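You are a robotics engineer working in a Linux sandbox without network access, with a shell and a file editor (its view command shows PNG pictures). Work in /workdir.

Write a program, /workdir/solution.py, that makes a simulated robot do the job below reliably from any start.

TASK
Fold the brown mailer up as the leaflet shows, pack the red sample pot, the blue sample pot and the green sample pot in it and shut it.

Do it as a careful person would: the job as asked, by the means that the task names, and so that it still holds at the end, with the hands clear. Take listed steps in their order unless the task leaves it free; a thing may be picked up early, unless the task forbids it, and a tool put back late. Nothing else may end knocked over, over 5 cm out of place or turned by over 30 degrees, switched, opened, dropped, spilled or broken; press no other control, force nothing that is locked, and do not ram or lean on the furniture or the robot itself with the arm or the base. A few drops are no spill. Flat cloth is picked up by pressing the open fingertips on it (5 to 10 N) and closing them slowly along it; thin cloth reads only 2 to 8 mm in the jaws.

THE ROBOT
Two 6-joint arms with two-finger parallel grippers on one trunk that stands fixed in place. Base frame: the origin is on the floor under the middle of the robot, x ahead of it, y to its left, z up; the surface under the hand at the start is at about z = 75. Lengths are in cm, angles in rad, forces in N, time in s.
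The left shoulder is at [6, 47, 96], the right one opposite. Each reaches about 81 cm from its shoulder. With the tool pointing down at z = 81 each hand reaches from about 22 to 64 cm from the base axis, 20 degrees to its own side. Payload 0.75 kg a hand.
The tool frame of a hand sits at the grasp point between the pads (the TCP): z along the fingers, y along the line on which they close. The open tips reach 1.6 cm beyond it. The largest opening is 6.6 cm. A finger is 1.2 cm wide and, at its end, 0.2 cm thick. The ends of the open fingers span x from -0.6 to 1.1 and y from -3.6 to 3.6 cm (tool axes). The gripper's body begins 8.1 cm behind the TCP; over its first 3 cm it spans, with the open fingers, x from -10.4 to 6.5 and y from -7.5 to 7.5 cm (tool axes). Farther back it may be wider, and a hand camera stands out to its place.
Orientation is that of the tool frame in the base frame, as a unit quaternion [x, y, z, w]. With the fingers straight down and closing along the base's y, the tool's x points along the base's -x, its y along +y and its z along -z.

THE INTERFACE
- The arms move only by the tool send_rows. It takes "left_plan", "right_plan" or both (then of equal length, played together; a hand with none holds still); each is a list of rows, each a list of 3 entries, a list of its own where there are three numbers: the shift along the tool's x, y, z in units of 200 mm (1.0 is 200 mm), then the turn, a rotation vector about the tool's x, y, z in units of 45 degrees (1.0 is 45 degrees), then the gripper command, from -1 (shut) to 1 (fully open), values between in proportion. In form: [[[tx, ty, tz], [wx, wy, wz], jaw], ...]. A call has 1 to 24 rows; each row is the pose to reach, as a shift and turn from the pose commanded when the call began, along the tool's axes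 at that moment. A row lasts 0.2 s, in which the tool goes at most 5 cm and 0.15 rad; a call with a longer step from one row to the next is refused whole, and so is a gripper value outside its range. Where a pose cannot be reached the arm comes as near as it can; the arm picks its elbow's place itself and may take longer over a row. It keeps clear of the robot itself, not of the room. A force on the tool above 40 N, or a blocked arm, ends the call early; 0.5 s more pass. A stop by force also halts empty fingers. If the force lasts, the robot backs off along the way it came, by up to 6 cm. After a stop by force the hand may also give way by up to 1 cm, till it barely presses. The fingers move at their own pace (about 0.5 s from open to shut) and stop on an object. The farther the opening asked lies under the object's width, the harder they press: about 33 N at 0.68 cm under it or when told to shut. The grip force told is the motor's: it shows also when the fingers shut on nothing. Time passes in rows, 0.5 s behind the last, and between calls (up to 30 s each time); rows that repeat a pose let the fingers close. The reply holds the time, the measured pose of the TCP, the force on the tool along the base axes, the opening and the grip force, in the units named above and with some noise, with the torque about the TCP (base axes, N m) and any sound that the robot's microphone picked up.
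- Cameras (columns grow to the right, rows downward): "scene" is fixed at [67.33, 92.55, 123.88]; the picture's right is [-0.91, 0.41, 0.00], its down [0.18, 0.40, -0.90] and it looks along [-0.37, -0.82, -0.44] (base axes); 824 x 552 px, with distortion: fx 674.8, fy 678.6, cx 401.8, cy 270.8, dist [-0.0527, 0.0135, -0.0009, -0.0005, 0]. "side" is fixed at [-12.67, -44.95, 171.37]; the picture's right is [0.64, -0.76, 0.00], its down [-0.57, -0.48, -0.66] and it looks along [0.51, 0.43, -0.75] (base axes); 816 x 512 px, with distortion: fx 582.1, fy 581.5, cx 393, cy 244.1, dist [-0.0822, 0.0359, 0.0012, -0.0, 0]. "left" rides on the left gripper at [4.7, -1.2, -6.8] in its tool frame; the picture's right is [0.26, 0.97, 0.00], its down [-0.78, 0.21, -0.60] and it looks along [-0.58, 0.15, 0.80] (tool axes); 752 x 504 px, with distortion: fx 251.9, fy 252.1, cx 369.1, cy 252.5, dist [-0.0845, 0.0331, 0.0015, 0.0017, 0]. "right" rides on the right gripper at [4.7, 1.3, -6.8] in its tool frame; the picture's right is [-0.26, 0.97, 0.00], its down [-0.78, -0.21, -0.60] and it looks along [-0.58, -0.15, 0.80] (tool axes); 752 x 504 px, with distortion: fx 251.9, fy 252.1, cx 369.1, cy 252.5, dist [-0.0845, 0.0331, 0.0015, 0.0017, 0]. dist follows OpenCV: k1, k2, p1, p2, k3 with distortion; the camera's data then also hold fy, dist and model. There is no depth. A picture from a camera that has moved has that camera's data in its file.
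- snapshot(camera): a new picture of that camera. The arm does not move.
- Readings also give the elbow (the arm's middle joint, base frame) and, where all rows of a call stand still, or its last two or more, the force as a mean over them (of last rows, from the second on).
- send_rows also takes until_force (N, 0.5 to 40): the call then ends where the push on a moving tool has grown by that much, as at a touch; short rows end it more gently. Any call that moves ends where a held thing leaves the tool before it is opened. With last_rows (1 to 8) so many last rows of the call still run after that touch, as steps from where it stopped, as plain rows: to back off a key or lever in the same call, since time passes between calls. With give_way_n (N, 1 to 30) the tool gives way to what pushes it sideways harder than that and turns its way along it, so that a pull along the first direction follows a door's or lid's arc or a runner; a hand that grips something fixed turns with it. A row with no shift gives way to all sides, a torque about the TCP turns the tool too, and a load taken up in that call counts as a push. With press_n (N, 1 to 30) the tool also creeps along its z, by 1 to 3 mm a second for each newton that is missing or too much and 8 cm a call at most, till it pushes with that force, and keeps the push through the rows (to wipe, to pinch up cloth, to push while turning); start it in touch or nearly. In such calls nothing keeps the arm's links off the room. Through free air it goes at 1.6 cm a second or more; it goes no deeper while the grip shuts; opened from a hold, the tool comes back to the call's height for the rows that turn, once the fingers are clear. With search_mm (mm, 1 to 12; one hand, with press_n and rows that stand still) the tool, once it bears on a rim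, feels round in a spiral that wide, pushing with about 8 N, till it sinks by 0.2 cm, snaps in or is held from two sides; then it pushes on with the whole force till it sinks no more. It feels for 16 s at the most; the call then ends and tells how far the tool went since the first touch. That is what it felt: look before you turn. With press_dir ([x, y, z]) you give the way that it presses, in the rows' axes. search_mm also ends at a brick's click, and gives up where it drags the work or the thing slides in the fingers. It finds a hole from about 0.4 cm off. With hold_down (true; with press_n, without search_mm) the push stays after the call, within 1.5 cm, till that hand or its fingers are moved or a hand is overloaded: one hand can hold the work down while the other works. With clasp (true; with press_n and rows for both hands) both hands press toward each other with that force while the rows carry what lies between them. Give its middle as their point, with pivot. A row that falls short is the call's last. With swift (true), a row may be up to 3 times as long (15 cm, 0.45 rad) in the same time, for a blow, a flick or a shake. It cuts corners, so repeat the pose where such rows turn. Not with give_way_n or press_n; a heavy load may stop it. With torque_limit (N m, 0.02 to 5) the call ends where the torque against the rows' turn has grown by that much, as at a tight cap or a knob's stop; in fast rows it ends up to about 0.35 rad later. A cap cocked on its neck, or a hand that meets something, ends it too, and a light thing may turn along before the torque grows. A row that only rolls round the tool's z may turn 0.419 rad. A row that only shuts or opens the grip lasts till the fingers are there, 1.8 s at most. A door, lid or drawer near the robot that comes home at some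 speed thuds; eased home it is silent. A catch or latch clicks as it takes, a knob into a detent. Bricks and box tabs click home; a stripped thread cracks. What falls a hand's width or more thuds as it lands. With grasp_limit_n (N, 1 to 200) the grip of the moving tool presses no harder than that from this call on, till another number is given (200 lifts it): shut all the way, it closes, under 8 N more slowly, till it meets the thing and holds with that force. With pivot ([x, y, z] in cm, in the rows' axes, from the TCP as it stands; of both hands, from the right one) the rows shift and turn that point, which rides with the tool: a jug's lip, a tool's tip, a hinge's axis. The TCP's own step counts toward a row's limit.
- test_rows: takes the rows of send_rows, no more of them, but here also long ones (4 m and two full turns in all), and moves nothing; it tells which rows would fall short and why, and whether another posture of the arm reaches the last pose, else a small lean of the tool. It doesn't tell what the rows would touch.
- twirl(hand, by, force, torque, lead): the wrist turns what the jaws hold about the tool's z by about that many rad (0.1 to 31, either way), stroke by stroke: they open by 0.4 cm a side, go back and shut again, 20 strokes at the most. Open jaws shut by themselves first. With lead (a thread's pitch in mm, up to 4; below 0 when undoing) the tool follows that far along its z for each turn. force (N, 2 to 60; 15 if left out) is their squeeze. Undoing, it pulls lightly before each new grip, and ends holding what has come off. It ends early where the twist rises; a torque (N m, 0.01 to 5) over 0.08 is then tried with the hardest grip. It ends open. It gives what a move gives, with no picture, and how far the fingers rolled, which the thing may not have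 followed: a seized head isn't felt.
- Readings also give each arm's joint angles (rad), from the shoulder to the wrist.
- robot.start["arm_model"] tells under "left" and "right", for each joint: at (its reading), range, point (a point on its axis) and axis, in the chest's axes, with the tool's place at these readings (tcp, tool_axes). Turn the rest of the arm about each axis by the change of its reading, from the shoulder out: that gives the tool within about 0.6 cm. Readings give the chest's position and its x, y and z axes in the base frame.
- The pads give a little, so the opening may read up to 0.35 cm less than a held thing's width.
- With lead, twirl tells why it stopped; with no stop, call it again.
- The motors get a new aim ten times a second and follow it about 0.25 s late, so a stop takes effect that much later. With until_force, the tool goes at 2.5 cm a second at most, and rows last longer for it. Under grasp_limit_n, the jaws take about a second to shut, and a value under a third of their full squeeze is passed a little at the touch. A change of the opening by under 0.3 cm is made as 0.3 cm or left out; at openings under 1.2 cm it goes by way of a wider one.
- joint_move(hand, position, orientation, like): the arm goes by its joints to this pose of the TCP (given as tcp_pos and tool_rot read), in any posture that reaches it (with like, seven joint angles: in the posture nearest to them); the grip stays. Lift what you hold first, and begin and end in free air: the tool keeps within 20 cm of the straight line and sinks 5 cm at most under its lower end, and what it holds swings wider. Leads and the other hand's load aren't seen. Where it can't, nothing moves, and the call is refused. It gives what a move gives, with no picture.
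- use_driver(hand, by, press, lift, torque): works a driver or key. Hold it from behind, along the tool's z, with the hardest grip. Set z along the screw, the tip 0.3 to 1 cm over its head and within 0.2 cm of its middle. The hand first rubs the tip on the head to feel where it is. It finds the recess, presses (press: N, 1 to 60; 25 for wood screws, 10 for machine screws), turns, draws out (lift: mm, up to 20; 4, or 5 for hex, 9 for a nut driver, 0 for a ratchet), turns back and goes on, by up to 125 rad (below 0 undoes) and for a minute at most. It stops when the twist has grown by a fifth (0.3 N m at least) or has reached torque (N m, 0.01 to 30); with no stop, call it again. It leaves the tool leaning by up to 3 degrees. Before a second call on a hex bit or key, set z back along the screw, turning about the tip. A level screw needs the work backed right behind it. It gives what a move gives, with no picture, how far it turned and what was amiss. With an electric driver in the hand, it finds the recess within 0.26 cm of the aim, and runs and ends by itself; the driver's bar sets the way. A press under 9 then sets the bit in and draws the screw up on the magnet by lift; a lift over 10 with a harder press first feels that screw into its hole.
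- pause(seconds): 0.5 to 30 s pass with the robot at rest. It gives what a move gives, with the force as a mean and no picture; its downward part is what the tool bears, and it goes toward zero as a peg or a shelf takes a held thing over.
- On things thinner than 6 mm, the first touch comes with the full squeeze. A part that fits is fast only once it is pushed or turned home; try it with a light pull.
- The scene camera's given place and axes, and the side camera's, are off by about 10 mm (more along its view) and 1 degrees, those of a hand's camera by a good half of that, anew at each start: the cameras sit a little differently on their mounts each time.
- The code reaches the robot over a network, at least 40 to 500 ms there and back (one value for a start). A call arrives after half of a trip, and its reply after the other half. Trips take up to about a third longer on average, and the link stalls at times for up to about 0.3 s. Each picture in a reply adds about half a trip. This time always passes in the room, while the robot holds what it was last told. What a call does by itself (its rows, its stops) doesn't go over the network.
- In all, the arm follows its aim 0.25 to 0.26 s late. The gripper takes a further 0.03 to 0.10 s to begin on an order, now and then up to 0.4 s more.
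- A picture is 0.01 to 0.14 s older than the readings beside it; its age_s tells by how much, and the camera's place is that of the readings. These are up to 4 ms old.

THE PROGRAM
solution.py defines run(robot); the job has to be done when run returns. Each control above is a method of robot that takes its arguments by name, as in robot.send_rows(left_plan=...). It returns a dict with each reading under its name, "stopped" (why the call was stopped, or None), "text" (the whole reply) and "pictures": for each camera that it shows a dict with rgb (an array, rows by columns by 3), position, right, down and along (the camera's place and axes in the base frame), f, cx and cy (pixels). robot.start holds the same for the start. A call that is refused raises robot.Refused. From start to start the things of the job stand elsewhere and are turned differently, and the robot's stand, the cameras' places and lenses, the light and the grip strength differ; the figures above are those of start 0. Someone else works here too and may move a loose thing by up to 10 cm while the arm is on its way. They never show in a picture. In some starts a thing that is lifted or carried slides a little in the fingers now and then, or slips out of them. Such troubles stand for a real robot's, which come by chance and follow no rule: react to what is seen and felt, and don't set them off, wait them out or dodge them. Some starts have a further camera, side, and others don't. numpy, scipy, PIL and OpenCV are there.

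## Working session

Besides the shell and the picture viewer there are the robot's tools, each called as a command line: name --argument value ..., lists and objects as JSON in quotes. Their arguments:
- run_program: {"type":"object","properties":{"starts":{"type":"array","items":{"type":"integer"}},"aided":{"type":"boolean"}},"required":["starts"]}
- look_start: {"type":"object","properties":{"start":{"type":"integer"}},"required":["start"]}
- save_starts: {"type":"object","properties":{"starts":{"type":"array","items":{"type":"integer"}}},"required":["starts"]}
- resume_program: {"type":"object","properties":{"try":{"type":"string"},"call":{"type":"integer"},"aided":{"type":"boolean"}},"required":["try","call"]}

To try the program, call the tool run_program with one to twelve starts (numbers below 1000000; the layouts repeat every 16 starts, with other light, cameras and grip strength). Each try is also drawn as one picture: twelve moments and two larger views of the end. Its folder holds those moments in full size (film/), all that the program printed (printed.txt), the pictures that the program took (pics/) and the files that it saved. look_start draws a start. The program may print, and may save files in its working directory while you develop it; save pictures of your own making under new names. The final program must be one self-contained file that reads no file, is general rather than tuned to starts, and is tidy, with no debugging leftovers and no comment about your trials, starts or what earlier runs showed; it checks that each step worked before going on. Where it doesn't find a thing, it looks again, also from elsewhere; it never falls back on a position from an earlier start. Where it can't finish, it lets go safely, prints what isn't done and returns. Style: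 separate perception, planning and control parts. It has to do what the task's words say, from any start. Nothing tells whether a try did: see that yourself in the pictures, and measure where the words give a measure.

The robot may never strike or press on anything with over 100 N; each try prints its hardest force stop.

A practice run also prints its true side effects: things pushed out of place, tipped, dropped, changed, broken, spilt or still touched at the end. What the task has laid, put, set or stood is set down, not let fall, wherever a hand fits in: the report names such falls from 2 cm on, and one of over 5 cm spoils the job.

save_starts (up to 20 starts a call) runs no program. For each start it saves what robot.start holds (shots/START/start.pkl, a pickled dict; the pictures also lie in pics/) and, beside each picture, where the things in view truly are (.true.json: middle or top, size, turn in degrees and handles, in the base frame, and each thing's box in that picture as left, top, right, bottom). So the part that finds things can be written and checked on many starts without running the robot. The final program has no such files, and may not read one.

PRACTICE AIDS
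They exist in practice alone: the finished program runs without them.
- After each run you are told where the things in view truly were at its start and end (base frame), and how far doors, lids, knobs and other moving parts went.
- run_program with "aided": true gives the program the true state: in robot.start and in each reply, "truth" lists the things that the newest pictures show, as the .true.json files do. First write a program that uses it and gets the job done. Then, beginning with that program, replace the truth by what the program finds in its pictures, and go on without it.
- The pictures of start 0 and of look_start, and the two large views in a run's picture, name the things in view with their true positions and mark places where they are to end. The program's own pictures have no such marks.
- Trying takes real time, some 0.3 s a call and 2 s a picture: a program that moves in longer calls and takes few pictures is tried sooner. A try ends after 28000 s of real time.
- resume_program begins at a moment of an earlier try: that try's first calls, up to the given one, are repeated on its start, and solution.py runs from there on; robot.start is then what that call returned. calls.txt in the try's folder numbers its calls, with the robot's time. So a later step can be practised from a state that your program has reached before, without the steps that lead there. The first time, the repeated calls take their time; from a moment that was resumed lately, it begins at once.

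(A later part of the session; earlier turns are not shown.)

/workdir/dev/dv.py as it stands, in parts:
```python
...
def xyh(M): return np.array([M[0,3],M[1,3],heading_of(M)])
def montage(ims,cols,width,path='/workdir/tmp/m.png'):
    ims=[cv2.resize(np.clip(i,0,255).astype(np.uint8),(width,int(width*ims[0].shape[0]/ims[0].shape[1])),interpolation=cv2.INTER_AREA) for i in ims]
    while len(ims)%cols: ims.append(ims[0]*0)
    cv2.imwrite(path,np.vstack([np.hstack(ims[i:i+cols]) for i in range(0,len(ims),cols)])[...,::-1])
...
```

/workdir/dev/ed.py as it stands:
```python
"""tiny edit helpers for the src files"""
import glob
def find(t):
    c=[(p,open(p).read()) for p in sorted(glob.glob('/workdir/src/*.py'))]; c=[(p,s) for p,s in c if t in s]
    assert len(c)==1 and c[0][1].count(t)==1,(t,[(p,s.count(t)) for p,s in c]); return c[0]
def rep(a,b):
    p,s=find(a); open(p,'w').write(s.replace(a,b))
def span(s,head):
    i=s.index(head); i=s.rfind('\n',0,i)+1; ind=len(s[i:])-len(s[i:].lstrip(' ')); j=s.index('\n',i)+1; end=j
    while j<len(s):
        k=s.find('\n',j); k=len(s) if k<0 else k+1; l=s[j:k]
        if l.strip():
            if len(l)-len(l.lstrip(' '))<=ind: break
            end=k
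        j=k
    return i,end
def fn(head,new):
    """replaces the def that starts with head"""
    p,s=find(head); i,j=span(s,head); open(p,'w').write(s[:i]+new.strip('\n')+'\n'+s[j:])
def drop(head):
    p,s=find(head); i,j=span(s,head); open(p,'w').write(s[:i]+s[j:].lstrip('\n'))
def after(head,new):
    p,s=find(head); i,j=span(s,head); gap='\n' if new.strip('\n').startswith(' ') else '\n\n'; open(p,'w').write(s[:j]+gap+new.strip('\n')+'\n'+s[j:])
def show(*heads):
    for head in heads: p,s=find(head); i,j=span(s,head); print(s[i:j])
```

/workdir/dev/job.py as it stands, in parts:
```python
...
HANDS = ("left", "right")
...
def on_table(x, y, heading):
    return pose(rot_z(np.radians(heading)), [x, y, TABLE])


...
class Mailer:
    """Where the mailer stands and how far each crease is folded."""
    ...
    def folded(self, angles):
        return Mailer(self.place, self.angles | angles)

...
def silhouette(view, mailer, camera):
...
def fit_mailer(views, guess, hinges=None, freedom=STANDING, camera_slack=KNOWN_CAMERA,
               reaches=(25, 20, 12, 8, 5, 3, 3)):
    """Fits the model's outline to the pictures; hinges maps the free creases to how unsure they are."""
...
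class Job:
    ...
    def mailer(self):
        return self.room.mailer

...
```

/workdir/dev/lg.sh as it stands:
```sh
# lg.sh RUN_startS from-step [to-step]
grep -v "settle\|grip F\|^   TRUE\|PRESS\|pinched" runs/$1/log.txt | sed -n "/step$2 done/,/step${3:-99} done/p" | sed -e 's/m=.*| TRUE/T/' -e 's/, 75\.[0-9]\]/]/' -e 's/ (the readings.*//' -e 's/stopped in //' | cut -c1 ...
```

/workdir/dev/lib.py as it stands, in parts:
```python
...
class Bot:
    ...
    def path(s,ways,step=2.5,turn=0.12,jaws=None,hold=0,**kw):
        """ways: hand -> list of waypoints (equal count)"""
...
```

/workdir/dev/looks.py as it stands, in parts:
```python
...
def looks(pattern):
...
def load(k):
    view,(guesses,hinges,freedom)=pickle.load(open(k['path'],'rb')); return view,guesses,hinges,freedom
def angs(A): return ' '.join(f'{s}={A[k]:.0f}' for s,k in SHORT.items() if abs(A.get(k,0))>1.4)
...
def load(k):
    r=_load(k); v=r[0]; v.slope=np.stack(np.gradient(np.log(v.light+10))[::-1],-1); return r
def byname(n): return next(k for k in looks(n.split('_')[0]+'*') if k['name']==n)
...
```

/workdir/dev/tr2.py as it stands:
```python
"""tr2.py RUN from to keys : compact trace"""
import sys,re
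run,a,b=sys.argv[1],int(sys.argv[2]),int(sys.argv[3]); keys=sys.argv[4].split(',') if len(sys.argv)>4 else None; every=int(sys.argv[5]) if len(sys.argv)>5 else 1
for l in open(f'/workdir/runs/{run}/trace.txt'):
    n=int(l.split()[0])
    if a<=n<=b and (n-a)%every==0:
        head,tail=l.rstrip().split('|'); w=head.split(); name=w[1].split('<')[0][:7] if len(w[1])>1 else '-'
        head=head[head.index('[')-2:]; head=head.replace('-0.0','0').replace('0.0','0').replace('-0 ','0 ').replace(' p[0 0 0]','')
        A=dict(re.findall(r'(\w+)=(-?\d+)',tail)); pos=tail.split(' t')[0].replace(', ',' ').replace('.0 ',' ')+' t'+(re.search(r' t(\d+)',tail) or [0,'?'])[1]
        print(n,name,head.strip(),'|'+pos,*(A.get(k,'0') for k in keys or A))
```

```bash
cd /workdir; for s in 64 72 77 65 69; do echo "== $s"; n=$(grep "squeeze<roll_strip r" runs/075_start$s/trace.txt | head -1 | cut -d' ' -f1); python3 dev/tr2.py 075_start$s $((n-7)) $((n+6)) front,back,rfe,rbe,ro,rt,ri | grep -v "travel\|view_fr\|draw_ba" | sed 's/| \[.*\] /| /'; done
```

```text
== 64
447 roll_st r [1.3 -8.5 3.2] e[-0.7 0.5 0] p[0 -1 -0] w3.12 F1 f[-2 0 5] | 4.0 t7 90 89 91 91 89 98 53
448 insist r [1.3 -8.7 3.1] e[-0.7 0.2 -0.3] w1.89 F20 f[-3 -7 -0] | 3.0 t7 90 89 90 90 89 93 70
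449 insist r [1.3 -8.6 3.2] e[-0.7 0.2 -0.4] w1.87 F20 f[1 -6 -4] | 3.0 t7 90 89 90 90 89 92 71
450 insist r [1.1 -8.7 3.2] e[-0.7 -0.3 -0.7] p[0 0 -1] w1.55 F21 f[8 10 -1] | 3.0 t7 91 89 90 90 89 81 88
452 roll_st r [1.8 -8.5 3.7] e[-0.7 -0.1 -0.5] p[0 0 2] w1.23 F24 f[-1 -6 -6] | 5.0 t4 90 88 90 90 89 72 102
453 squeeze r [1.9 -8.6 3.9] e[-0.8 -0.1 -0.6] p[0 0 2] w1.24 F11 f[-2 -8 -5] | 6.0 t4 90 88 90 90 90 71 103
454 roll_st r [1.4 -8.9 3.5] e[0.6 0.3 0.4] p[0 -1 -8] w1.22 F10 f[0 2 3] | 4.0 t5 89 88 90 90 90 71 104
455 roll_st r [0.8 -9.2 3.2] e[0.6 0.3 0.2] p[0 -2 -12] w1.19 F10 f[-1 -5 7] | 1.0 t6 89 88 90 90 90 71 104
456 roll_st r [0.4 -9.4 3.1] e[0.4 0.2 0.2] p[0 -3 -16] w1.20 F10 f[3 3 12] | 0.0 t7 89 88 90 90 90 71 104
457 roll_st r [0.1 -9.5 3.1] e[0.3 0.1 0] p[0 -3 -16] w1.19 F10 f[2 0 12] | -1.0 t7 89 88 90 90 90 71 104
458 roll_st r [0.2 -9.5 3.4] e[-0.1 -0.1 -0.3] p[0 0 -3] w1.19 F10 f[-2 -6 -5] | 0.0 t6 90 88 90 90 90 70 105
459 squeeze r [0.2 -9.3 3.4] e[-0.1 -0.2 -0.3] p[0 0 -3] w2.98 F0 f[3 5 -2] | 2.0 t6 90 88 90 90 90 70 105
== 72
416 roll_st r [0.8 -8.4 3.1] e[-0.3 0.4 0.1] p[0 -2 -1] w3.14 F0 f[-1 0 5] | -6.0 t8 89 85 90 90 89 96 62
417 insist r [0.8 -8.3 3.0] e[-0.2 -0.2 -0.2] w1.90 F28 f[0 1 1] | -6.0 t7 89 86 90 90 89 92 71
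418 insist r [0.8 -8.3 3.1] e[-0.2 -0.2 -0.3] w1.87 F26 f[2 4 -4] | -6.0 t7 90 86 90 90 89 91 73
419 insist r [0.8 -8.5 3.3] e[-0.3 -0.4 -0.8] p[0 0 -1] w1.52 F30 f[5 12 -0] | -6.0 t6 90 86 90 89 89 80 88
421 roll_st r [1.2 -8.5 3.7] e[-0.4 -0.1 -0.4] p[0 0 2] w1.10 F32 f[-1 -3 -6] | -5.0 t5 90 85 90 90 90 71 104
422 squeeze r [1.4 -8.4 3.8] e[-0.5 -0.2 -0.5] p[0 0 2] w1.15 F12 f[4 10 -6] | -4.0 t5 90 85 90 90 90 70 105
423 roll_st r [0.8 -8.7 3.5] e[0.6 0.3 0.3] p[0 -1 -8] w1.14 F10 f[1 1 4] | -6.0 t6 89 85 90 90 90 70 105
424 roll_st r [0.3 -9.0 3.2] e[0.5 0.3 0.3] p[0 -2 -12] w1.12 F11 f[2 3 10] | -8.0 t7 89 85 90 90 90 70 106
425 roll_st r [-0.1 -9.2 3.2] e[0.4 0.2 0.1] p[0 -2 -16] w1.14 F11 f[6 8 14] | -9.0 t7 89 85 90 90 90 70 106
426 roll_st r [-0.8 -9.5 3.1] e[0.7 0.3 0.1] p[0 -2 -16] w1.10 F10 f[7 16 5] | -11.0 t7 90 85 90 90 90 70 106
427 roll_st r [-0.8 -9.5 3.1] e[0 0 0] p[0 0 -3] w1.07 F9 f[4 5 -4] | -11.0 t7 90 85 90 90 90 70 107
428 squeeze r [-0.8 -9.4 3.3] e[0 -0.1 -0.2] p[0 0 -3] w2.96 F0 f[2 5 -4] | -7.0 t7 90 85 90 90 90 70 107
== 77
378 insist r [0.9 -8.1 3.6] e[-0.4 0.1 -0.3] p[1 -1 -1] w3.12 F1 f[0 4 4] | -1.0 t7 90 88 91 89 89 98 52
380 roll_st r [1.0 -8.5 3.1] e[-0.4 0.4 0.1] p[1 -1 -1] w3.11 F1 f[0 1 4] | -1.0 t7 90 88 90 89 89 98 59
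381 insist r [0.9 -8.4 3.0] e[-0.3 -0.1 -0.2] w2.04 F21 f[4 4 -0] | -2.0 t7 90 88 90 90 89 96 65
382 insist r [0.6 -8.5 3.1] e[-0.1 -0.5 -0.5] p[0 0 -0] w1.85 F18 f[6 13 1] | -2.0 t7 90 88 90 89 89 90 74
384 roll_st r [0.8 -8.4 3.2] e[-0.2 -0.1 -0.2] p[0 0 2] w1.78 F16 f[0 -2 -4] | -2.0 t7 90 88 90 89 89 87 78
385 squeeze r [0.9 -8.4 3.3] e[-0.2 -0.1 -0.2] p[0 0 2] w1.77 F10 f[0 0 -5] | -2.0 t6 90 88 90 89 89 86 80
386 roll_st r [0.6 -8.5 3.1] e[0.2 0.1 0.2] p[0 -1 -8] w1.76 F10 f[5 10 13] | -2.0 t7 90 88 90 89 89 86 80
387 roll_st r [0.5 -8.6 3.1] e[0.1 0.1 0] p[0 -2 -12] w1.77 F9 f[6 7 17] | -3.0 t7 90 88 90 89 89 85 81
388 roll_st r [0.2 -8.7 2.9] e[0.3 0.1 0.2] p[0 -2 -16] w1.82 F11 f[8 11 20] | -4.0 t7 90 88 90 89 89 85 81
389 roll_st r [0 -8.9 2.8] e[0.2 0.1 0] p[0 -2 -16] w1.85 F12 f[8 11 17] | -4.0 t7 90 88 90 89 89 85 82
390 roll_st r [0 -8.8 2.9] e[0 0 -0.1] p[0 0 -3] w1.83 F11 f[1 5 -1] | -4.0 t7 90 88 90 89 89 84 82
391 squeeze r [0 -8.8 2.9] e[0 0 -0.1] p[0 0 -3] w3.06 F1 f[0 -1 -2] | -4.0 t7 90 88 90 89 88 83 75
== 65
374 insist r [1.1 -8.2 3.6] e[-0.5 0.1 -0.4] p[1 -1 -2] w3.12 F1 f[1 4 4] | 1.0 t7 90 90 90 90 89 98 51
376 roll_st r [1.1 -8.5 3.3] e[-0.6 0.4 0] p[1 -1 -2] w3.12 F1 f[-1 1 3] | 1.0 t7 90 90 90 90 89 98 56
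377 insist r [1.2 -8.5 3.2] e[-0.6 0 -0.4] w1.96 F27 f[5 5 3] | 1.0 t7 90 90 89 89 89 95 68
378 insist r [1.0 -8.6 3.3] e[-0.4 -0.4 -0.8] p[0 0 -1] w1.67 F30 f[7 10 2] | 1.0 t7 91 90 90 90 89 85 82
380 roll_st r [1.2 -8.6 3.4] e[-0.3 0 0] p[0 0 2] w1.43 F27 f[0 1 -3] | 1.0 t7 91 90 90 90 89 77 93
381 squeeze r [1.4 -8.5 3.4] e[-0.4 -0.1 -0.1] p[0 0 2] w1.43 F9 f[4 8 -3] | 2.0 t7 91 90 90 90 89 76 94
382 roll_st r [1.1 -8.7 3.3] e[0.2 0.1 0.2] p[0 -1 -8] w1.43 F10 f[5 12 12] | 1.0 t7 91 89 90 90 89 76 95
383 roll_st r [0.6 -8.9 3.0] e[0.5 0.2 0.3] p[0 -2 -12] w1.47 F10 f[7 10 13] | 0.0 t7 91 89 90 90 89 76 96
384 roll_st r [0 -9.1 2.5] e[0.7 0.3 0.5] p[0 -3 -16] w1.54 F9 f[6 11 13] | -2.0 t7 91 89 90 90 89 75 96
385 roll_st r [-0.5 -9.4 2.3] e[0.5 0.2 0.2] p[0 -3 -16] w1.56 F10 f[3 4 14] | -4.0 t7 91 89 90 90 89 75 96
386 roll_st r [-0.4 -9.3 2.3] e[-0.1 0 0] p[0 0 -3] w1.54 F9 f[-2 -6 -3] | -3.0 t7 91 89 90 90 89 74 98
387 squeeze r [-0.4 -9.2 2.4] e[-0.1 -0.2 -0.2] p[0 0 -3] w3.06 F1 f[0 2 -1] | -1.0 t7 91 89 90 90 89 74 91
== 69
391 insist r [1.0 -8.5 3.3] e[-0.4 0.4 0] p[0 -2 1] w3.07 F1 f[-3 -3 5] | 1.0 t7 90 90 90 90 89 98 54
393 roll_st r [1.0 -8.6 3.1] e[-0.4 0.6 0.2] p[0 -2 1] w3.07 F1 f[-3 -1 4] | 1.0 t7 90 90 90 90 89 98 57
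394 insist r [1.0 -8.5 2.7] e[-0.4 0 0.1] w2.13 F8 f[8 10 6] | 1.0 t7 90 90 90 90 89 98 63
395 insist r [0.7 -8.6 2.8] e[-0.1 -0.3 -0.3] w1.90 F25 f[6 10 2] | 0.0 t7 90 90 90 90 89 90 74
397 roll_st r [1.2 -8.6 3.5] e[-0.5 -0.1 -0.7] p[0 0 2] w1.22 F30 f[1 -3 -2] | 2.0 t5 90 90 90 90 89 72 101
398 squeeze r [1.1 -8.6 3.5] e[-0.4 0 -0.7] p[0 0 2] w1.25 F11 f[-1 -6 -4] | 2.0 t5 90 90 90 90 90 72 102
399 roll_st r [0.5 -8.9 3.0] e[0.6 0.3 0.5] p[0 -1 -8] w1.25 F11 f[0 -2 10] | 0.0 t7 89 90 90 90 90 72 102
400 roll_st r [0.3 -9.0 2.8] e[0.2 0.1 0.2] p[0 -2 -12] w1.25 F11 f[5 4 15] | -1.0 t7 90 90 90 90 90 72 103
401 roll_st r [-0.4 -9.4 2.4] e[0.8 0.3 0.4] p[0 -3 -16] w1.30 F10 f[7 10 15] | -3.0 t7 90 90 90 90 90 71 103
402 roll_st r [-0.9 -9.6 2.1] e[0.4 0.2 0.3] p[0 -3 -16] w1.30 F10 f[6 8 13] | -4.0 t7 90 90 90 90 90 71 104
403 roll_st r [-0.9 -9.6 2.2] e[0 0 -0.1] p[0 0 -3] w1.27 F9 f[0 -2 -2] | -4.0 t7 90 90 90 90 90 71 104
404 squeeze r [-0.9 -9.5 2.2] e[0 0 -0.1] p[0 0 -3] w2.96 F0 f[2 3 0] | 1.0 t7 90 90 90 90 90 71 104
```

```bash
cd /workdir; for s in 66 74; do echo "== $s"; W=260 sh dev/lg.sh 075_start$s 12 14 | sed -E 's/(rbe|rfe|ro|rt|ri|lbe|lfe|lo|lt|li|front)=[-0-9]+ ?//g' | cut -c1-140; n=$(grep "grip<fold_wing l" runs/075_start$s/trace.txt | head -1 | cut -d' ' -f1); python3 dev/tr2.py 075_start$s $((n-14)) $((n+1)) back,lid,tuck,lw,rw | sed 's/| \[.*\] /| /'; done; python3 -c "
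import sys; sys.path.insert(0,'dev')
from ed import *
show('def wing_fold','def flap_fold','def ear_fold','def on_inner_wall')" 2>&1 | head -80
```

```text
== 66
== step12 done: call 809 t=1315 cpu=1
  place [36.96 20.35 -1.96]
  [814] look#35 T [36.3, 20.4] -2.0 tilt0 back=90 
Trouble: the left wing is not between the fingers.
  !! [862] t=1403 fold_flaps>fold_wing
  [880] look#37 T [36.6, 20.2] -1.0 tilt0 back=90 tuck=73 lw=97 
  place [37.3  20.05 -1.05]
  [883] look#38 T [36.6, 20.2] -1.0 tilt0 back=90 tuck=73 lw=97 
  [951] look#39 T [36.8, 21.1] 0.0 tilt0 back=91 tuck=73 lw=103 rw=104 
== step13 done: call 952 t=1540 cpu=10
  [971] look#40 T [35.9, 21.2] 0.0 tilt0 back=91 lid=91 tuck=88 lw=103 rw=103 
== step14 done: call 973 t=1604 cpu=2
848 insist l [8.1 11.4 12.8] e[0 0.1 0] w1.38 F0 f[7 0 -5] | -2.0 t0 90 4 73 0 0
849 insist l [7.2 11.7 12.7] e[0.1 0 0.1] p[0 0 -0] w1.38 F0 f[6 1 -3] | -2.0 t0 90 4 73 0 0
850 insist l [6.2 11.8 12.7] e[0.1 0 0] w1.38 F0 f[8 1 -5] | -1.0 t0 90 4 73 8 0
851 insist l [5.5 11.6 12.7] e[0.2 0 0.1] p[-1 0 0] w2.00 F0 f[7 4 -4] | 0.0 t0 90 4 73 15 0
852 insist l [5.1 11.1 12.7] e[0.1 0 0] p[-1 -1 0] w2.86 F0 f[9 4 -4] | 0.0 t0 90 4 73 21 0
853 insist l [5.0 10.5 12.9] e[-0.1 0 -0.1] p[-1 -1 0] w3.48 F0 f[9 7 -4] | 2.0 t0 90 4 73 27 0
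854 insist l [4.5 9.5 12.9] e[0.1 0.2 -0.1] p[0 -2 -0] w4.02 F0 f[9 6 -3] | 2.0 t0 90 4 73 50 0
855 insist l [4.4 8.6 12.9] e[0 0.3 -0.2] p[0 -2 -0] w4.43 F0 f[6 5 -4] | 3.0 t0 90 4 73 78 0
856 insist l [4.1 7.4 13.0] e[0.1 0.5 -0.2] p[1 -2 -1] w4.72 F0 f[6 4 -3] | 0.0 t0 90 4 73 105 0
857 insist l [4.1 6.8 12.9] e[0.1 0.3 -0.2] p[1 -2 -1] w4.46 F1 f[4 2 -3] | 0.0 t0 90 4 73 117 0
858 insist l [4.2 6.3 12.9] e[0 0.2 -0.1] p[1 -2 -1] w3.48 F0 f[-6 2 1] | -1.0 t0 90 4 73 130 0
859 insist l [4.5 5.7 12.6] e[0.2 0.2 0.1] p[1 -1 -2] w2.54 F1 f[-7 2 3] | -2.0 t0 90 4 73 143 0
860 insist l [4.9 6.7 12.4] e[-0.2 -0.9 0.3] p[1 2 -2] w0.97 F2 f[-8 -1 2] | -2.0 t0 90 4 73 157 0
861 insist l [5.0 6.7 12.4] e[-0.2 -0.8 0.3] p[1 1 -1] w0.95 F2 f[-7 4 1] | -2.0 t0 90 4 73 158 0
862 grip l [5.1 6.7 12.4] e[-0.3 -0.8 0.3] p[1 1 -1] w0.38 F30 f[-6 3 3] | -1.0 t0 90 3 73 172 0
== 74
== step12 done: call 786 t=1503 cpu=2
  place [37.   16.68  4.46]
  [791] look#36 T [37.7, 16.9] 4.0 tilt0 back=90 
Trouble: the left wing is not between the fingers.
  !! [833] t=1595 fold_flaps>fold_wing
  [851] look#38 T [37.4, 16.7] 5.0 tilt0 back=91 tuck=73 lw=99 
  place [36.59 16.39  6.05]
  [854] look#39 T [37.4, 16.7] 5.0 tilt0 back=91 tuck=73 lw=99 
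  [927] look#40 T [37.3, 17.2] 7.0 tilt0 back=91 tuck=73 lw=103 rw=104 
== step13 done: call 928 t=1766 cpu=10
  [948] look#41 T [36.7, 16.9] 9.0 tilt0 back=91 lid=91 tuck=88 lw=103 rw=103 
== step14 done: call 951 t=1838 cpu=2
819 insist l [8.2 11.4 12.6] e[0 0.1 0.2] w1.37 F0 f[6 0 -4] | 4.0 t0 90 3 73 -6 0
820 insist l [7.6 11.7 12.7] e[-0.2 0 0.1] w1.37 F0 f[7 1 -6] | 4.0 t0 90 3 73 -2 0
821 insist l [6.4 11.7 12.7] e[0.1 0 0] p[-1 0 1] w1.37 F0 f[7 0 -5] | 4.0 t0 90 3 73 7 0
822 insist l [5.7 11.6 12.7] e[0.2 -0.1 0] p[-1 0 1] w2.05 F0 f[6 4 -5] | 5.0 t0 90 3 73 14 0
823 insist l [5.2 11.0 12.8] e[0.2 0.1 0] p[-1 -1 1] w2.81 F0 f[8 4 -4] | 6.0 t0 90 3 73 20 0
824 insist l [5.0 10.4 12.8] e[0.1 0 0] p[-1 -1 1] w3.53 F0 f[8 6 -4] | 7.0 t0 90 3 73 29 0
825 insist l [4.6 9.5 12.8] e[0.1 0.2 0] p[-1 -2 0] w4.10 F0 f[6 4 -5] | 8.0 t0 90 3 73 52 0
826 insist l [4.5 8.6 12.8] e[0 0.3 -0.1] p[0 -2 0] w4.41 F0 f[5 4 -5] | 8.0 t0 90 3 73 77 0
827 insist l [4.4 7.7 12.9] e[-0.1 0.2 -0.2] p[0 -2 0] w4.67 F0 f[3 4 -5] | 8.0 t0 90 3 73 101 0
828 insist l [4.3 6.7 12.9] e[0 0.4 -0.1] p[0 -2 0] w4.41 F0 f[-1 3 -1] | 7.0 t0 90 3 73 123 0
829 insist l [4.4 6.2 12.8] e[0.1 0.2 -0.1] p[0 -1 0] w3.42 F1 f[-6 4 3] | 5.0 t0 90 3 73 133 0
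830 insist l [4.6 5.8 12.8] e[0.1 0.2 -0.1] p[0 -1 0] w2.58 F1 f[-6 3 3] | 5.0 t0 90 3 73 144 0
831 insist l [5.2 6.5 12.5] e[-0.3 -0.6 0.3] p[0 3 -0] w0.91 F2 f[-7 0 3] | 4.0 t0 90 3 73 162 0
832 insist l [5.1 6.5 12.5] e[-0.3 -0.5 0.3] p[0 2 0] w0.91 F2 f[5 0 -4] | 4.0 t0 90 3 73 160 0
833 grip l [5.0 6.5 12.5] e[-0.2 -0.5 0.2] p[0 2 0] w0.38 F33 f[2 1 -4] | 5.0 t0 90 2 73 172 0
def wing_fold(side, lean=72):
    return flap_fold(LID_FOOT + [0, side * WING_HINGE, 6.3], np.array([0, side, 0]), np.array([-1, 0, 0]),
                     leaning(-90 * side, lean), crease=10.3)

def flap_fold(hinge, outward, inward, R, crease):
    """One fingertip pushes a flap over, while the other keeps behind the panel that it hangs on."""
    ways = []
    for angle in range(-40, 141, 15):
        (c, s), radius = cos_sin(angle), np.interp(angle, [95, 140], [3.5, 3.0])
        offset = radius * s + np.interp(angle, [70, 110], [-0.35, 0.2])
        width = max(1.4, offset + np.interp(angle, [100, 135], [1.2, 0.4]))
        push = 0.6 * crease_moment(max(angle, 0), crease) / radius * (inward * max(c, 0) - outward * s)
        ways.append(Way(pose(R, hinge + outward * radius * c + inward * (offset - width / 2)), width, push))
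    return [*approach(ways[0], 5), *ways[1:]]

def ear_fold(end, side, wall, lean=64):
    """Folds an ear in, and at the end brings its wall upright from this angle."""
    foot = np.array([HALF_DEPTH * end, HALF_WIDTH * side, 0])
    ways = flap_fold(foot + 2.7 * UP, np.array([0, side, 0]), np.array([-end, 0, 0]), leaning(-90 * side, lean), crease=5.6)
    return [placed(turn_about(foot, [0, end, 0], np.interp(i, [9, 13], [90 - wall, 0])), [way])[0] for i, way in enumerate(ways)]

def on_inner_wall(side, outer, inner, u, radius):
    """A point on the face of the inner wall that lay on the table, and the way in which it is pushed."""
    frame = Mailer(np.eye(4), strip_shape(side, outer, inner)).frames[part_name(side, "inner")]
    return apply(frame, [u, side * (STRIP_HINGE + WALL + STRIP_TOP + radius), -CARD / 2]), frame[:3, 2]
```

```bash
cd /workdir; grep -E "fit#|Trouble" runs/075_start71/log.txt | sed -E 's/(rbe|rfe|ro|rt|ri|lbe|lfe|lo|lt|li|front|back)=[-0-9]+ ?//g' | cut -c1-150; for s in 66 74; do grep -E "fit#" runs/075_start$s/log.txt | sed -E 's/(rbe|rfe|ro|rt|ri|lbe|lfe|lo|lt|li|front|back)=[-0-9]+ ?//g' | cut -c1-150; done; grep -h "grip F" runs/075_start66/log.txt | awk '{print $3,$NF}' | tr '\n' ';'; echo; grep -B1 WRONG runs/075_start*/log.txt | cut -c1-330
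```

```text
  [4] fit#1 m=1.00 e=322 [41.2 15.4 36.7]  | TRUE [40.5, 14.2, 75.1] 36.0 tilt0 
Trouble: the left wall does not stay rolled in.
  [789] fit#37 m=0.24 e=25 [37.4 16.6  7.1] lid=-2 | TRUE [36.9, 17.0, 75.1] 6.0 tilt0 
Trouble: the mailer has been moved.
  [812] fit#40 m=0.24 e=20 [37.5 16.5  7. ] lid=-2 | TRUE [36.9, 17.0, 75.1] 6.0 tilt0 
Trouble: the mailer has been moved.
  [841] fit#43 m=0.24 e=32 [37.5 16.6  7.1] lid=-2 | TRUE [36.9, 17.0, 75.1] 6.0 tilt0 
Trouble: the mailer has been moved.
FAILED <function steps.<locals>.stage.<locals>.f at 0x7fd15b1a6a20> Trouble('gave up') []
  [4] fit#1 m=1.00 e=322 [34.1 29.2 -1.4]  | TRUE [34.0, 26.7, 75.1] -1.0 tilt0 
  [752] fit#32 m=0.98 e=63 [37.2 20.4 -3.3] | TRUE [36.3, 20.4, 75.1] -2.0 tilt0 
  [776] fit#33 m=0.98 e=56 [37.  20.4 -2.3] | TRUE [36.3, 20.4, 75.1] -2.0 tilt0 
  [801] fit#34 m=0.98 e=74 [37.1 20.3 -2.5] | TRUE [36.3, 20.4, 75.1] -2.0 tilt0 
  [4] fit#1 m=1.00 e=241 [ 27.   32.4 -11.1]  | TRUE [26.6, 32.2, 75.1] -11.0 tilt0 
  [711] fit#33 m=0.99 e=69 [37.  16.8  4.4] | TRUE [37.7, 16.9, 75.1] 4.0 tilt0 
  [729] fit#34 m=0.99 e=57 [37.1 16.8  4.3] | TRUE [37.7, 16.9, 75.1] 4.0 tilt0 
  [776] fit#35 m=0.98 e=82 [37.1 16.9  4.4] | TRUE [37.7, 16.9, 75.1] 4.0 tilt0 
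F=30 0.19;F=30 0.19;F=30 0.19;F=30 0.19;F=30 0.19;F=30 0.19;F=30 0.19;F=30 0.19;F=30 3.62;F=30 3.62;F=29 3.65;F=30 3.62;F=30 0.19;F=30 0.19;F=30 0.38;F=30 0.19;F=30 0.41;F=30 0.59;
runs/075_start65/log.txt-  [428] look#19 m=1.00 e=226 [32.6 15.4 -0.9] z76.5 tilt [-1.5  6.3] front=92 back=90 lbe=4 lfe=5 rbe=90 rfe=88 ro=90 | TRUE [32.4, 15.7, 76.2] 0.0 tilt7 front=91 back=88 lbe=5 lfe=5 rbe=90 rfe=90 ro=90 rt=80 ri=99
runs/075_start65/log.txt:  WRONG {'right top': (0, 80.3), 'right inner': (0, 99.0)}
--
runs/075_start67/log.txt-  [203] look#11 m=0.98 e=180 [43.9 17.9 -9.6] z75.1 tilt [-0.   0.1] front=30 back=72 lbe=6 lfe=45 rbe=-17 | TRUE [44.0, 17.7, 75.1] -10.0 tilt0 front=89 back=72 lbe=6 lfe=6 rbe=-17 rfe=-17
runs/075_start67/log.txt:  WRONG {'front': (30, 89.3), 'left front ear': (45, 5.9)}
--
runs/075_start71/log.txt-  [497] look#24 m=1.00 e=311 [34.6 13.7  8.7] z75.9 tilt [-0.2  5.9] front=87 back=88 lbe=4 lfe=4 rbe=97 rfe=90 ro=90 rt=83 ri=73 | TRUE [34.5, 14.2, 76.1] 9.0 tilt6 front=91 back=88 lbe=5 lfe=4 rbe=90 rfe=90 ro=90 rt=81 ri=99
runs/075_start71/log.txt:  WRONG {'right top': (83, 80.7), 'right inner': (73, 98.6)}
--
runs/075_start72/log.txt-  [276] look#15 m=0.99 e=187 [ 41.1  28.6 -18.1] z75.1 tilt [-0.1 -0.1] front=90 back=92 lid=-27 tuck=2 lbe=4 lfe=5 rbe=-26 rfe=-16 rw=-3 | TRUE [41.5, 27.5, 75.2] -19.0 tilt0 front=89 back=76 lbe=6 lfe=6 rbe=-18 rfe=-17
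runs/075_start72/log.txt:  WRONG {'back': (92, 75.9)}
--
runs/075_start75/log.txt-  [390] look#17 m=1.00 e=255 [35.2 14.3  9.7] z76.4 tilt [-0.3  7.2] front=86 back=89 lbe=6 lfe=7 rbe=102 rfe=94 ro=91 rt=83 ri=73 | TRUE [35.2, 14.1, 76.2] 9.0 tilt7 front=90 back=88 lbe=5 lfe=4 rbe=90 rfe=90 ro=90 rt=80 ri=99
runs/075_start75/log.txt:  WRONG {'right top': (83, 80.2), 'right inner': (73, 99.0)}
```

```bash
cd /workdir; python3 - <<'E'
import sys; sys.path.insert(0,'dev')
from dv import *
ims=[cv2.imread(p)[...,::-1] for p in ('runs/075_start71/o037.jpg','runs/075_start66/o032.jpg','runs/075_start67/o011.jpg','runs/075_start72/o015.jpg')]
montage(ims,2,752)
E
cat dev/dv.py | head -40
```

```text
"""development helpers"""
import sys,pickle,json,glob,time,os
sys.path.insert(0,'/workdir/dev')
from job import *
np.set_printoptions(precision=2,suppress=True,linewidth=170)
def start(i): return pickle.load(open(f'/workdir/shots/{i}/start.pkl','rb'))
def truth(i):
    T={}
    for f in glob.glob(f'/workdir/shots/{i}/pics/*.true.json'):
        for t in json.load(open(f))['things']: T[t['name']]=t
    return T
def true_place(t): return on_table(*t['centre'][:2],t['yaw']+90)
def xyh(M): return np.array([M[0,3],M[1,3],heading_of(M)])
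def montage(ims,cols,width,path='/workdir/tmp/m.png'):
    ims=[cv2.resize(np.clip(i,0,255).astype(np.uint8),(width,int(width*ims[0].shape[0]/ims[0].shape[1])),interpolation=cv2.INTER_AREA) for i in ims]
    while len(ims)%cols: ims.append(ims[0]*0)
    cv2.imwrite(path,np.vstack([np.hstack(ims[i:i+cols]) for i in range(0,len(ims),cols)])[...,::-1])
def draw(v,m,cam=None,wire=True):
    cam=v.camera if cam is None else cam
    im=np.ascontiguousarray(np.clip(v.rgb*min(2.5,150/v.white),0,255).astype(np.uint8))
    if wire:
        for n,p in PANELS.items():
            c=in_front(apply(inverse(cam)@m.frames[n],at_height(p.corners,0)))
            if len(c)>2: cv2.polylines(im,[np.round(v.project(c,np.eye(4))*8).astype(np.int32)],True,(0,200,255),1,cv2.LINE_AA,3)
    _,W,p,n=outline(v,m,cam); e,ok=card_edges(v,p,n,3)
    for q,o in zip(p,ok): cv2.circle(im,tuple((q*8).astype(int)),9,(0,255,0) if o else (255,0,0),-1,cv2.LINE_AA,3)
    return im
def near(ways,angles,lim=0.8,rmin=0.0):
    """closest panel per gripper part"""
    m=Mailer(np.eye(4),angles); trees={n:cKDTree(m.points([n])) for n in PANELS}; out=[]
    for i,w in enumerate(ways):
        b=gripper_balls(w.pose,w.width); k=np.arange(len(b)); parts={'f+':(GRIPPER[:,4]>0)&(b[:,3]>rmin),'f-':(GRIPPER[:,4]<0)&(b[:,3]>rmin),'rail':(k>=FINGER_BALLS)&(k<FINGER_BALLS+14),'cam':(k>=FINGER_BALLS+14)&(k<FINGER_BALLS+18),'dum':(k>=FINGER_BALLS+18)&(k<FINGER_BALLS+23),'wr':k>=FINGER_BALLS+23}
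        s=[f'{p}/{n}:{g:.1f}' for p,sel in parts.items() for n,t in trees.items() if (g:=(t.query(b[sel,:3])[0]-b[sel,3]).min()-0.15)<lim]
        if s: print(i,*s)
def why(room,hand,ways,others=None):
    """components of a path's margin, for each posture"""
    for q in hand.arm.postures(ways[0].pose):
        c=np.full(5,99.); q0=q; msg=''
        for i,way in enumerate([ways[0],*subdivide(ways[0],ways[1:],5.0,0.3)]):
            f=hand.posture(way.pose,q)
```

View /workdir/tmp/m.png

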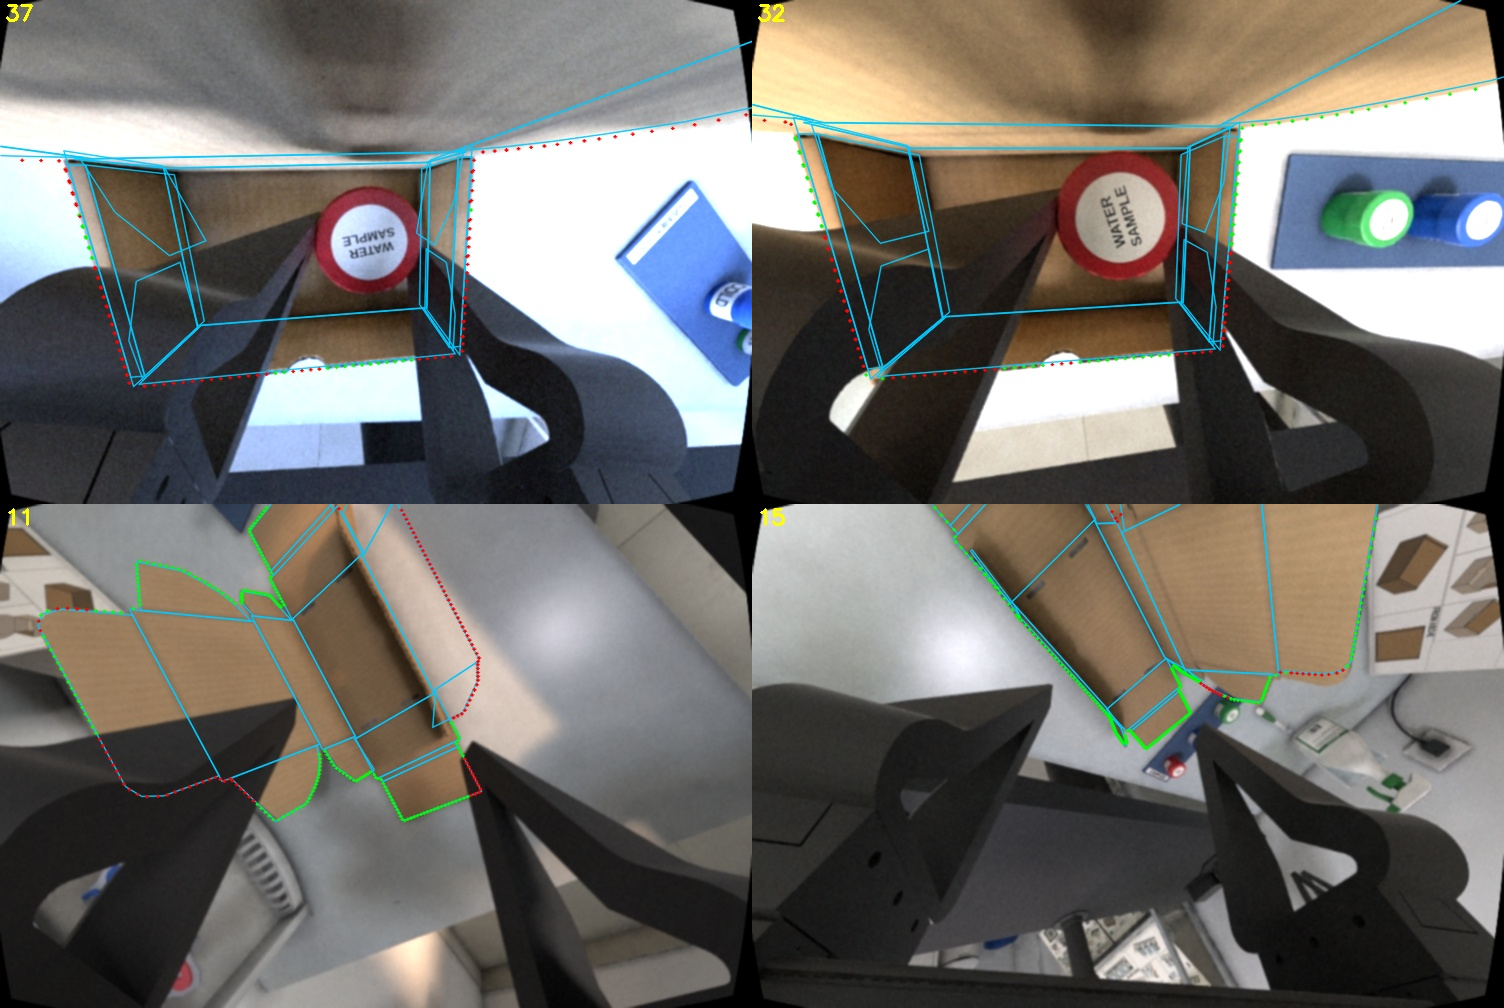

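```bash
cd /workdir; ls runs/075_start71/pics | head -5; ls runs/075_start71/pics | wc -l; cat > tmp/wb.py <<'E'
import sys; sys.path.insert(0,'/workdir/dev')
from dv import *
from PIL import Image
def est(rgb):
    smooth=cv2.GaussianBlur(rgb.astype(np.float32),(0,0),0.8); light=smooth.mean(2); tint=smooth/(light[...,None]+1)
    cast,dark=tint[...,0]-tint[...,2],(light<=np.percentile(light,20))
    grey=(light>np.percentile(light,40))&(light<245)&(np.abs(cast-np.median(cast[dark]))<0.2)
    grey=grey if grey.sum()>2000 else dark
    t=np.median(tint[grey],0); d=np.median(tint[dark],0); return t[0]-t[2],d[0]-d[2]
for s in (64,65,66,67,69,71,72,74,75,77):
  for cam in HANDS:
    F=sorted(glob.glob(f'runs/075_start{s}/pics/*{cam}.png')+glob.glob(f'runs/075_start{s}/pics/*{cam}.jpg'))
    E=np.array([est(np.array(Image.open(f).convert('RGB'))[::2,::2]) for f in F])
    print(s,cam,len(F),'first8',np.median(E[:8,0]).round(2),np.percentile(E[:,0],[0,10,50,90,100]).round(2),'dark',np.percentile(E[:,1],[0,50,100]).round(2))
E
python3 tmp/wb.py
```

```text
000_left.json
000_left.png
000_right.json
000_right.png
000_scene.json
228
64 left 26 first8 -0.06 [-0.09 -0.08 -0.07 -0.05 -0.05] dark [-0.05 -0.03 -0.01]
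64 right 51 first8 -0.08 [-0.1  -0.09 -0.07 -0.01  0.37] dark [-0.07 -0.02  0.18]
65 left 36 first8 -0.11 [-0.12 -0.12 -0.11 -0.09 -0.02] dark [-0.12 -0.09  0.1 ]
65 right 39 first8 -0.2 [-0.21 -0.2  -0.18 -0.16  0.25] dark [-0.24 -0.18  0.06]
66 left 55 first8 -0.1 [-0.12 -0.11 -0.1  -0.08  0.01] dark [-0.11 -0.07  0.14]
66 right 49 first8 -0.08 [-0.09 -0.08 -0.05  0.02  0.44] dark [-0.06  0.01  0.37]
67 left 50 first8 -0.08 [-0.12 -0.1  -0.06  0.1   0.12] dark [-0.05 -0.02  0.22]
67 right 48 first8 -0.2 [-0.21 -0.2  -0.16 -0.12  0.27] dark [-0.22 -0.15  0.14]
69 left 69 first8 -0.02 [-0.04 -0.03 -0.01  0.43  0.46] dark [0.01 0.15 0.37]
69 right 48 first8 -0.07 [-0.08 -0.08 -0.03  0.38  0.42] dark [-0.03  0.08  0.36]
71 left 54 first8 -0.14 [-0.16 -0.14 -0.13  0.29  0.34] dark [-0.12 -0.09  0.21]
71 right 52 first8 -0.18 [-0.19 -0.18 -0.16 -0.12  0.26] dark [-0.18 -0.12  0.17]
72 left 41 first8 -0.08 [-0.1  -0.09 -0.08 -0.06 -0.04] dark [-0.08 -0.05  0.14]
72 right 37 first8 0.0 [-0.02 -0.02  0.02  0.09  0.44] dark [0.03 0.07 0.32]
74 left 57 first8 -0.16 [-0.18 -0.18 -0.16 -0.14  0.27] dark [-0.18 -0.15  0.08]
74 right 41 first8 -0.2 [-0.21 -0.2  -0.19 -0.17 -0.16] dark [-0.24 -0.18  0.01]
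75 left 33 first8 -0.15 [-0.18 -0.17 -0.15 -0.14 -0.12] dark [-0.2  -0.17  0.04]
75 right 39 first8 -0.04 [-0.06 -0.04 -0.02  0.35  0.47] dark [-0.01  0.07  0.39]
77 left 29 first8 -0.03 [-0.04 -0.03 -0.01  0.01  0.02] dark [0.03 0.05 0.08]
77 right 41 first8 -0.14 [-0.15 -0.14 -0.12 -0.09 -0.07] dark [-0.16 -0.06  0.11]
```

```bash
cd /workdir; cat > tmp/cs.py <<'E'
import sys; sys.path.insert(0,'/workdir/dev')
from looks import *
import collections
S=collections.defaultdict(lambda:[[],[],[]])
for k in looks('075*')+looks('074*'):
    if k['match']<0.97 or k['tilt']>1: continue
    try: v,g,hi,fr=load(k)
    except Exception: continue
    f=fit_mailer([v],Mailer(on_table(*k['centre'][:2],k['heading']),k['true']),None,STANDING)
    m=silhouette(v,f.mailer,f.cameras[0]); core=cv2.erode(m,np.ones((7,7),np.uint8))>0; out=cv2.distanceTransform(1-m,cv2.DIST_L2,3)
    a=v.warmth[core&v.card]; b=v.warmth[(out>4)&(out<25)&v.card]
    if len(a)<2000: continue
    s=S[k['name'].split('#')[0]]; s[0].append(np.percentile(a,[1,5,50])); s[1].append((len(b),np.percentile(b,50) if len(b)>200 else 0,np.percentile(b,90) if len(b)>200 else 0,int(k['name'].split('#')[1])))
for n,s in S.items():
    A=np.array(s[0]); b=sorted(s[1])[-2:]
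    print(n,len(A),'card p1,p5,p50 median',np.median(A,0).round(2),'min',A.min(0).round(2),'out',[(x[0],round(float(x[1]),2),round(float(x[2]),2),x[3]) for x in b])
E
timeout 550 python3 tmp/cs.py
```

```text
075_start64 12 card p1,p5,p50 median [0.17 0.21 0.23] min [0.14 0.21 0.22] out [(643, 0.12, 0.26, 22), (673, 0.13, 0.27, 20)]
075_start65 16 card p1,p5,p50 median [0.16 0.21 0.23] min [0.14 0.2  0.22] out [(762, 0.14, 0.27, 31), (846, 0.17, 0.29, 24)]
075_start66 19 card p1,p5,p50 median [0.18 0.21 0.23] min [0.12 0.2  0.22] out [(887, 0.13, 0.27, 10), (915, 0.27, 0.28, 29)]
075_start67 16 card p1,p5,p50 median [0.18 0.21 0.25] min [0.1  0.2  0.23] out [(1897, 0.1, 0.12, 35), (3596, 0.1, 0.26, 11)]
075_start69 19 card p1,p5,p50 median [0.18 0.21 0.23] min [0.14 0.19 0.21] out [(1110, 0.24, 0.28, 36), (1138, 0.23, 0.28, 31)]
075_start71 20 card p1,p5,p50 median [0.18 0.2  0.23] min [0.14 0.19 0.21] out [(1388, 0.14, 0.28, 30), (1692, 0.15, 0.3, 35)]
075_start72 19 card p1,p5,p50 median [0.17 0.2  0.22] min [0.13 0.19 0.21] out [(445, 0.21, 0.24, 15), (580, 0.11, 0.22, 35)]
075_start74 21 card p1,p5,p50 median [0.17 0.2  0.22] min [0.12 0.19 0.21] out [(614, 0.21, 0.27, 28), (795, 0.11, 0.14, 30)]
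075_start75 14 card p1,p5,p50 median [0.17 0.2  0.22] min [0.15 0.19 0.21] out [(490, 0.11, 0.2, 28), (670, 0.22, 0.26, 9)]
075_start77 12 card p1,p5,p50 median [0.16 0.2  0.22] min [0.1  0.19 0.2 ] out [(498, 0.24, 0.29, 31), (618, 0.1, 0.1, 12)]
```

```bash
cd /workdir; python3 - <<'E'
import sys; sys.path.insert(0,'dev')
from looks import *
k=byname('075_start72#15'); v,g,hi,fr=load(k); print(hi,[ (xyh(x.place),angs(x.angles)) for x in g])
f=fit_mailer([v],g[0],hi,fr); print(f.match,xyh(f.mailer.place),angs(f.mailer.angles))
for b in (6,10):
  f=fit_mailer([v],g[0],hi|{'back':b},fr); print(f.match,xyh(f.mailer.place),angs(f.mailer.angles))
f=fit_mailer([v],g[0].folded({'back':76}),hi,fr); print(f.match,xyh(f.mailer.place),angs(f.mailer.angles))
E
(time timeout 560 python3 dev/evalv.py '075*') 2>&1 | cut -c1-150
```

```text
{'front': 15, 'back': 4, 'left front ear': 15, 'right front ear': 15} [(array([ 41.17,  29.03, -17.79]), 'front=86 back=90 lbe=4 lfe=6 rbe=-24 rfe=-15'), (array([ 41.17,  29.03, -17.79]), 'back=90 lbe=4 lfe=10 rbe=-24'), (array([ 41.17,  29.03, -17.79]), 'back=90 lbe=4 lfe=45 rbe=-24'), (array([ 41.17,  29.03, -17.79]), 'front=30 back=90 lbe=4 lfe=10 rbe=-24'), (array([ 41.17,  29.03, -17.79]), 'front=30 back=90 lbe=4 lfe=45 rbe=-24'), (array([ 41.17,  29.03, -17.79]), 'front=60 back=90 lbe=4 lfe=10 rbe=-24'), (array([ 41.17,  29.03, -17.79]), 'front=60 back=90 lbe=4 lfe=45 rbe=-24')]
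0.9116785977371891 [ 41.04  28.57 -18.13] front=90 back=92 lbe=4 lfe=6 rbe=-24 rfe=-16
0.9124889214288466 [ 41.07  28.58 -18.1 ] front=90 back=92 lbe=4 lfe=6 rbe=-24 rfe=-16
0.9120559557523806 [ 41.05  28.57 -18.13] front=90 back=92 lbe=4 lfe=5 rbe=-24 rfe=-16
0.9985541809509614 [ 41.05  28.56 -18.16] front=90 back=76 lbe=4 lfe=5 rbe=-24 rfe=-16
075_start64#7 0.99 0.99 {'right back ear': (0, -17)} d0.3
075_start64#11 0.92 0.92 {'back': (86, 70)} d0.3
075_start65#5 1.0 1.00 {'left back ear': (15, 0)} d0.2
075_start65#19 1.0 1.00 {'right bend': (0, 179)} d0.3
075_start66#5 1.0 1.00 {'right back ear': (-2, -17)} d0.7
075_start66#9 0.93 0.93 {'back': (95, 74)} d0.7
075_start66#12 0.99 0.99 {'back': (72, 64)} d0.8
075_start66#21 1.0 1.00 {'front': (97, 90)} d0.5
075_start66#22 0.99 0.99 {'front': (97, 90)} d0.6
075_start66#26 1.0 1.00 {'left bend': (159, 180)} d0.5
075_start66#27 1.0 1.00 {'left bend': (159, 180)} d0.5
075_start67#10 0.93 0.93 {'back': (90, 72)} d0.1
075_start67#11 0.98 0.98 {'front': (30, 89), 'left front ear': (45, 6), 'right front ear': (0, -17)} d0.3
075_start67#34 1.0 1.00 {'left bend': (159, 179)} d0.3
075_start69#18 1.0 1.00 {'right bend': (156, 174)} d0.6
075_start69#26 0.99 0.99 {'left bend': (159, 179)} d0.6
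075_start69#27 0.99 0.99 {'left bend': (159, 180)} d0.6
075_start69#31 0.99 0.99 {'left bend': (159, 179)} d0.5
075_start69#32 0.99 0.99 {'left bend': (159, 179)} d0.5
075_start69#36 0.99 0.99 {'left bend': (162, 179)} d0.6
075_start69#37 0.99 0.99 {'left bend': (159, 179)} d0.6
075_start71#13 0.93 0.93 {'back': (91, 72)} d0.4
075_start71#24 1.0 1.00 {'right bend': (156, 180)} d0.5
075_start71#31 1.0 1.00 {'left bend': (162, 180)} d0.3
075_start71#32 0.99 0.99 {'left bend': (159, 179)} d0.2
075_start72#15 0.99 0.99 {'back': (92, 76)} d1.2
075_start72#25 0.95 0.95 {} d0.7
075_start72#29 0.99 0.99 {} d1.3
075_start72#30 0.99 0.99 {'front': (94, 87)} d1.4
075_start72#40 0.95 0.95 {} d0.8
075_start74#7 1.0 1.00 {'right back ear': (0, -18)} d0.7
075_start74#11 0.92 0.92 {'back': (86, 71)} d0.7
075_start74#27 1.0 1.00 {'left bend': (162, 179)} d0.8
075_start74#28 1.0 1.00 {'left bend': (159, 179)} d0.6
075_start74#41 1.0 1.00 {'tuck': (72, 88)} d0.5
075_start75#17 1.0 1.00 {'right bend': (156, 179)} d0.2
075_start77#7 1.0 1.00 {'right back ear': (2, -16)} d0.5
075_start77#11 0.93 0.93 {'back': (89, 74)} d0.4
075_start77#21 0.94 0.94 {'back': (95, 82)} d0.5
316 mean time 0.59 max 6.6

real	1m36.789s
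user	3m4.753s
sys	0m3.459s
```

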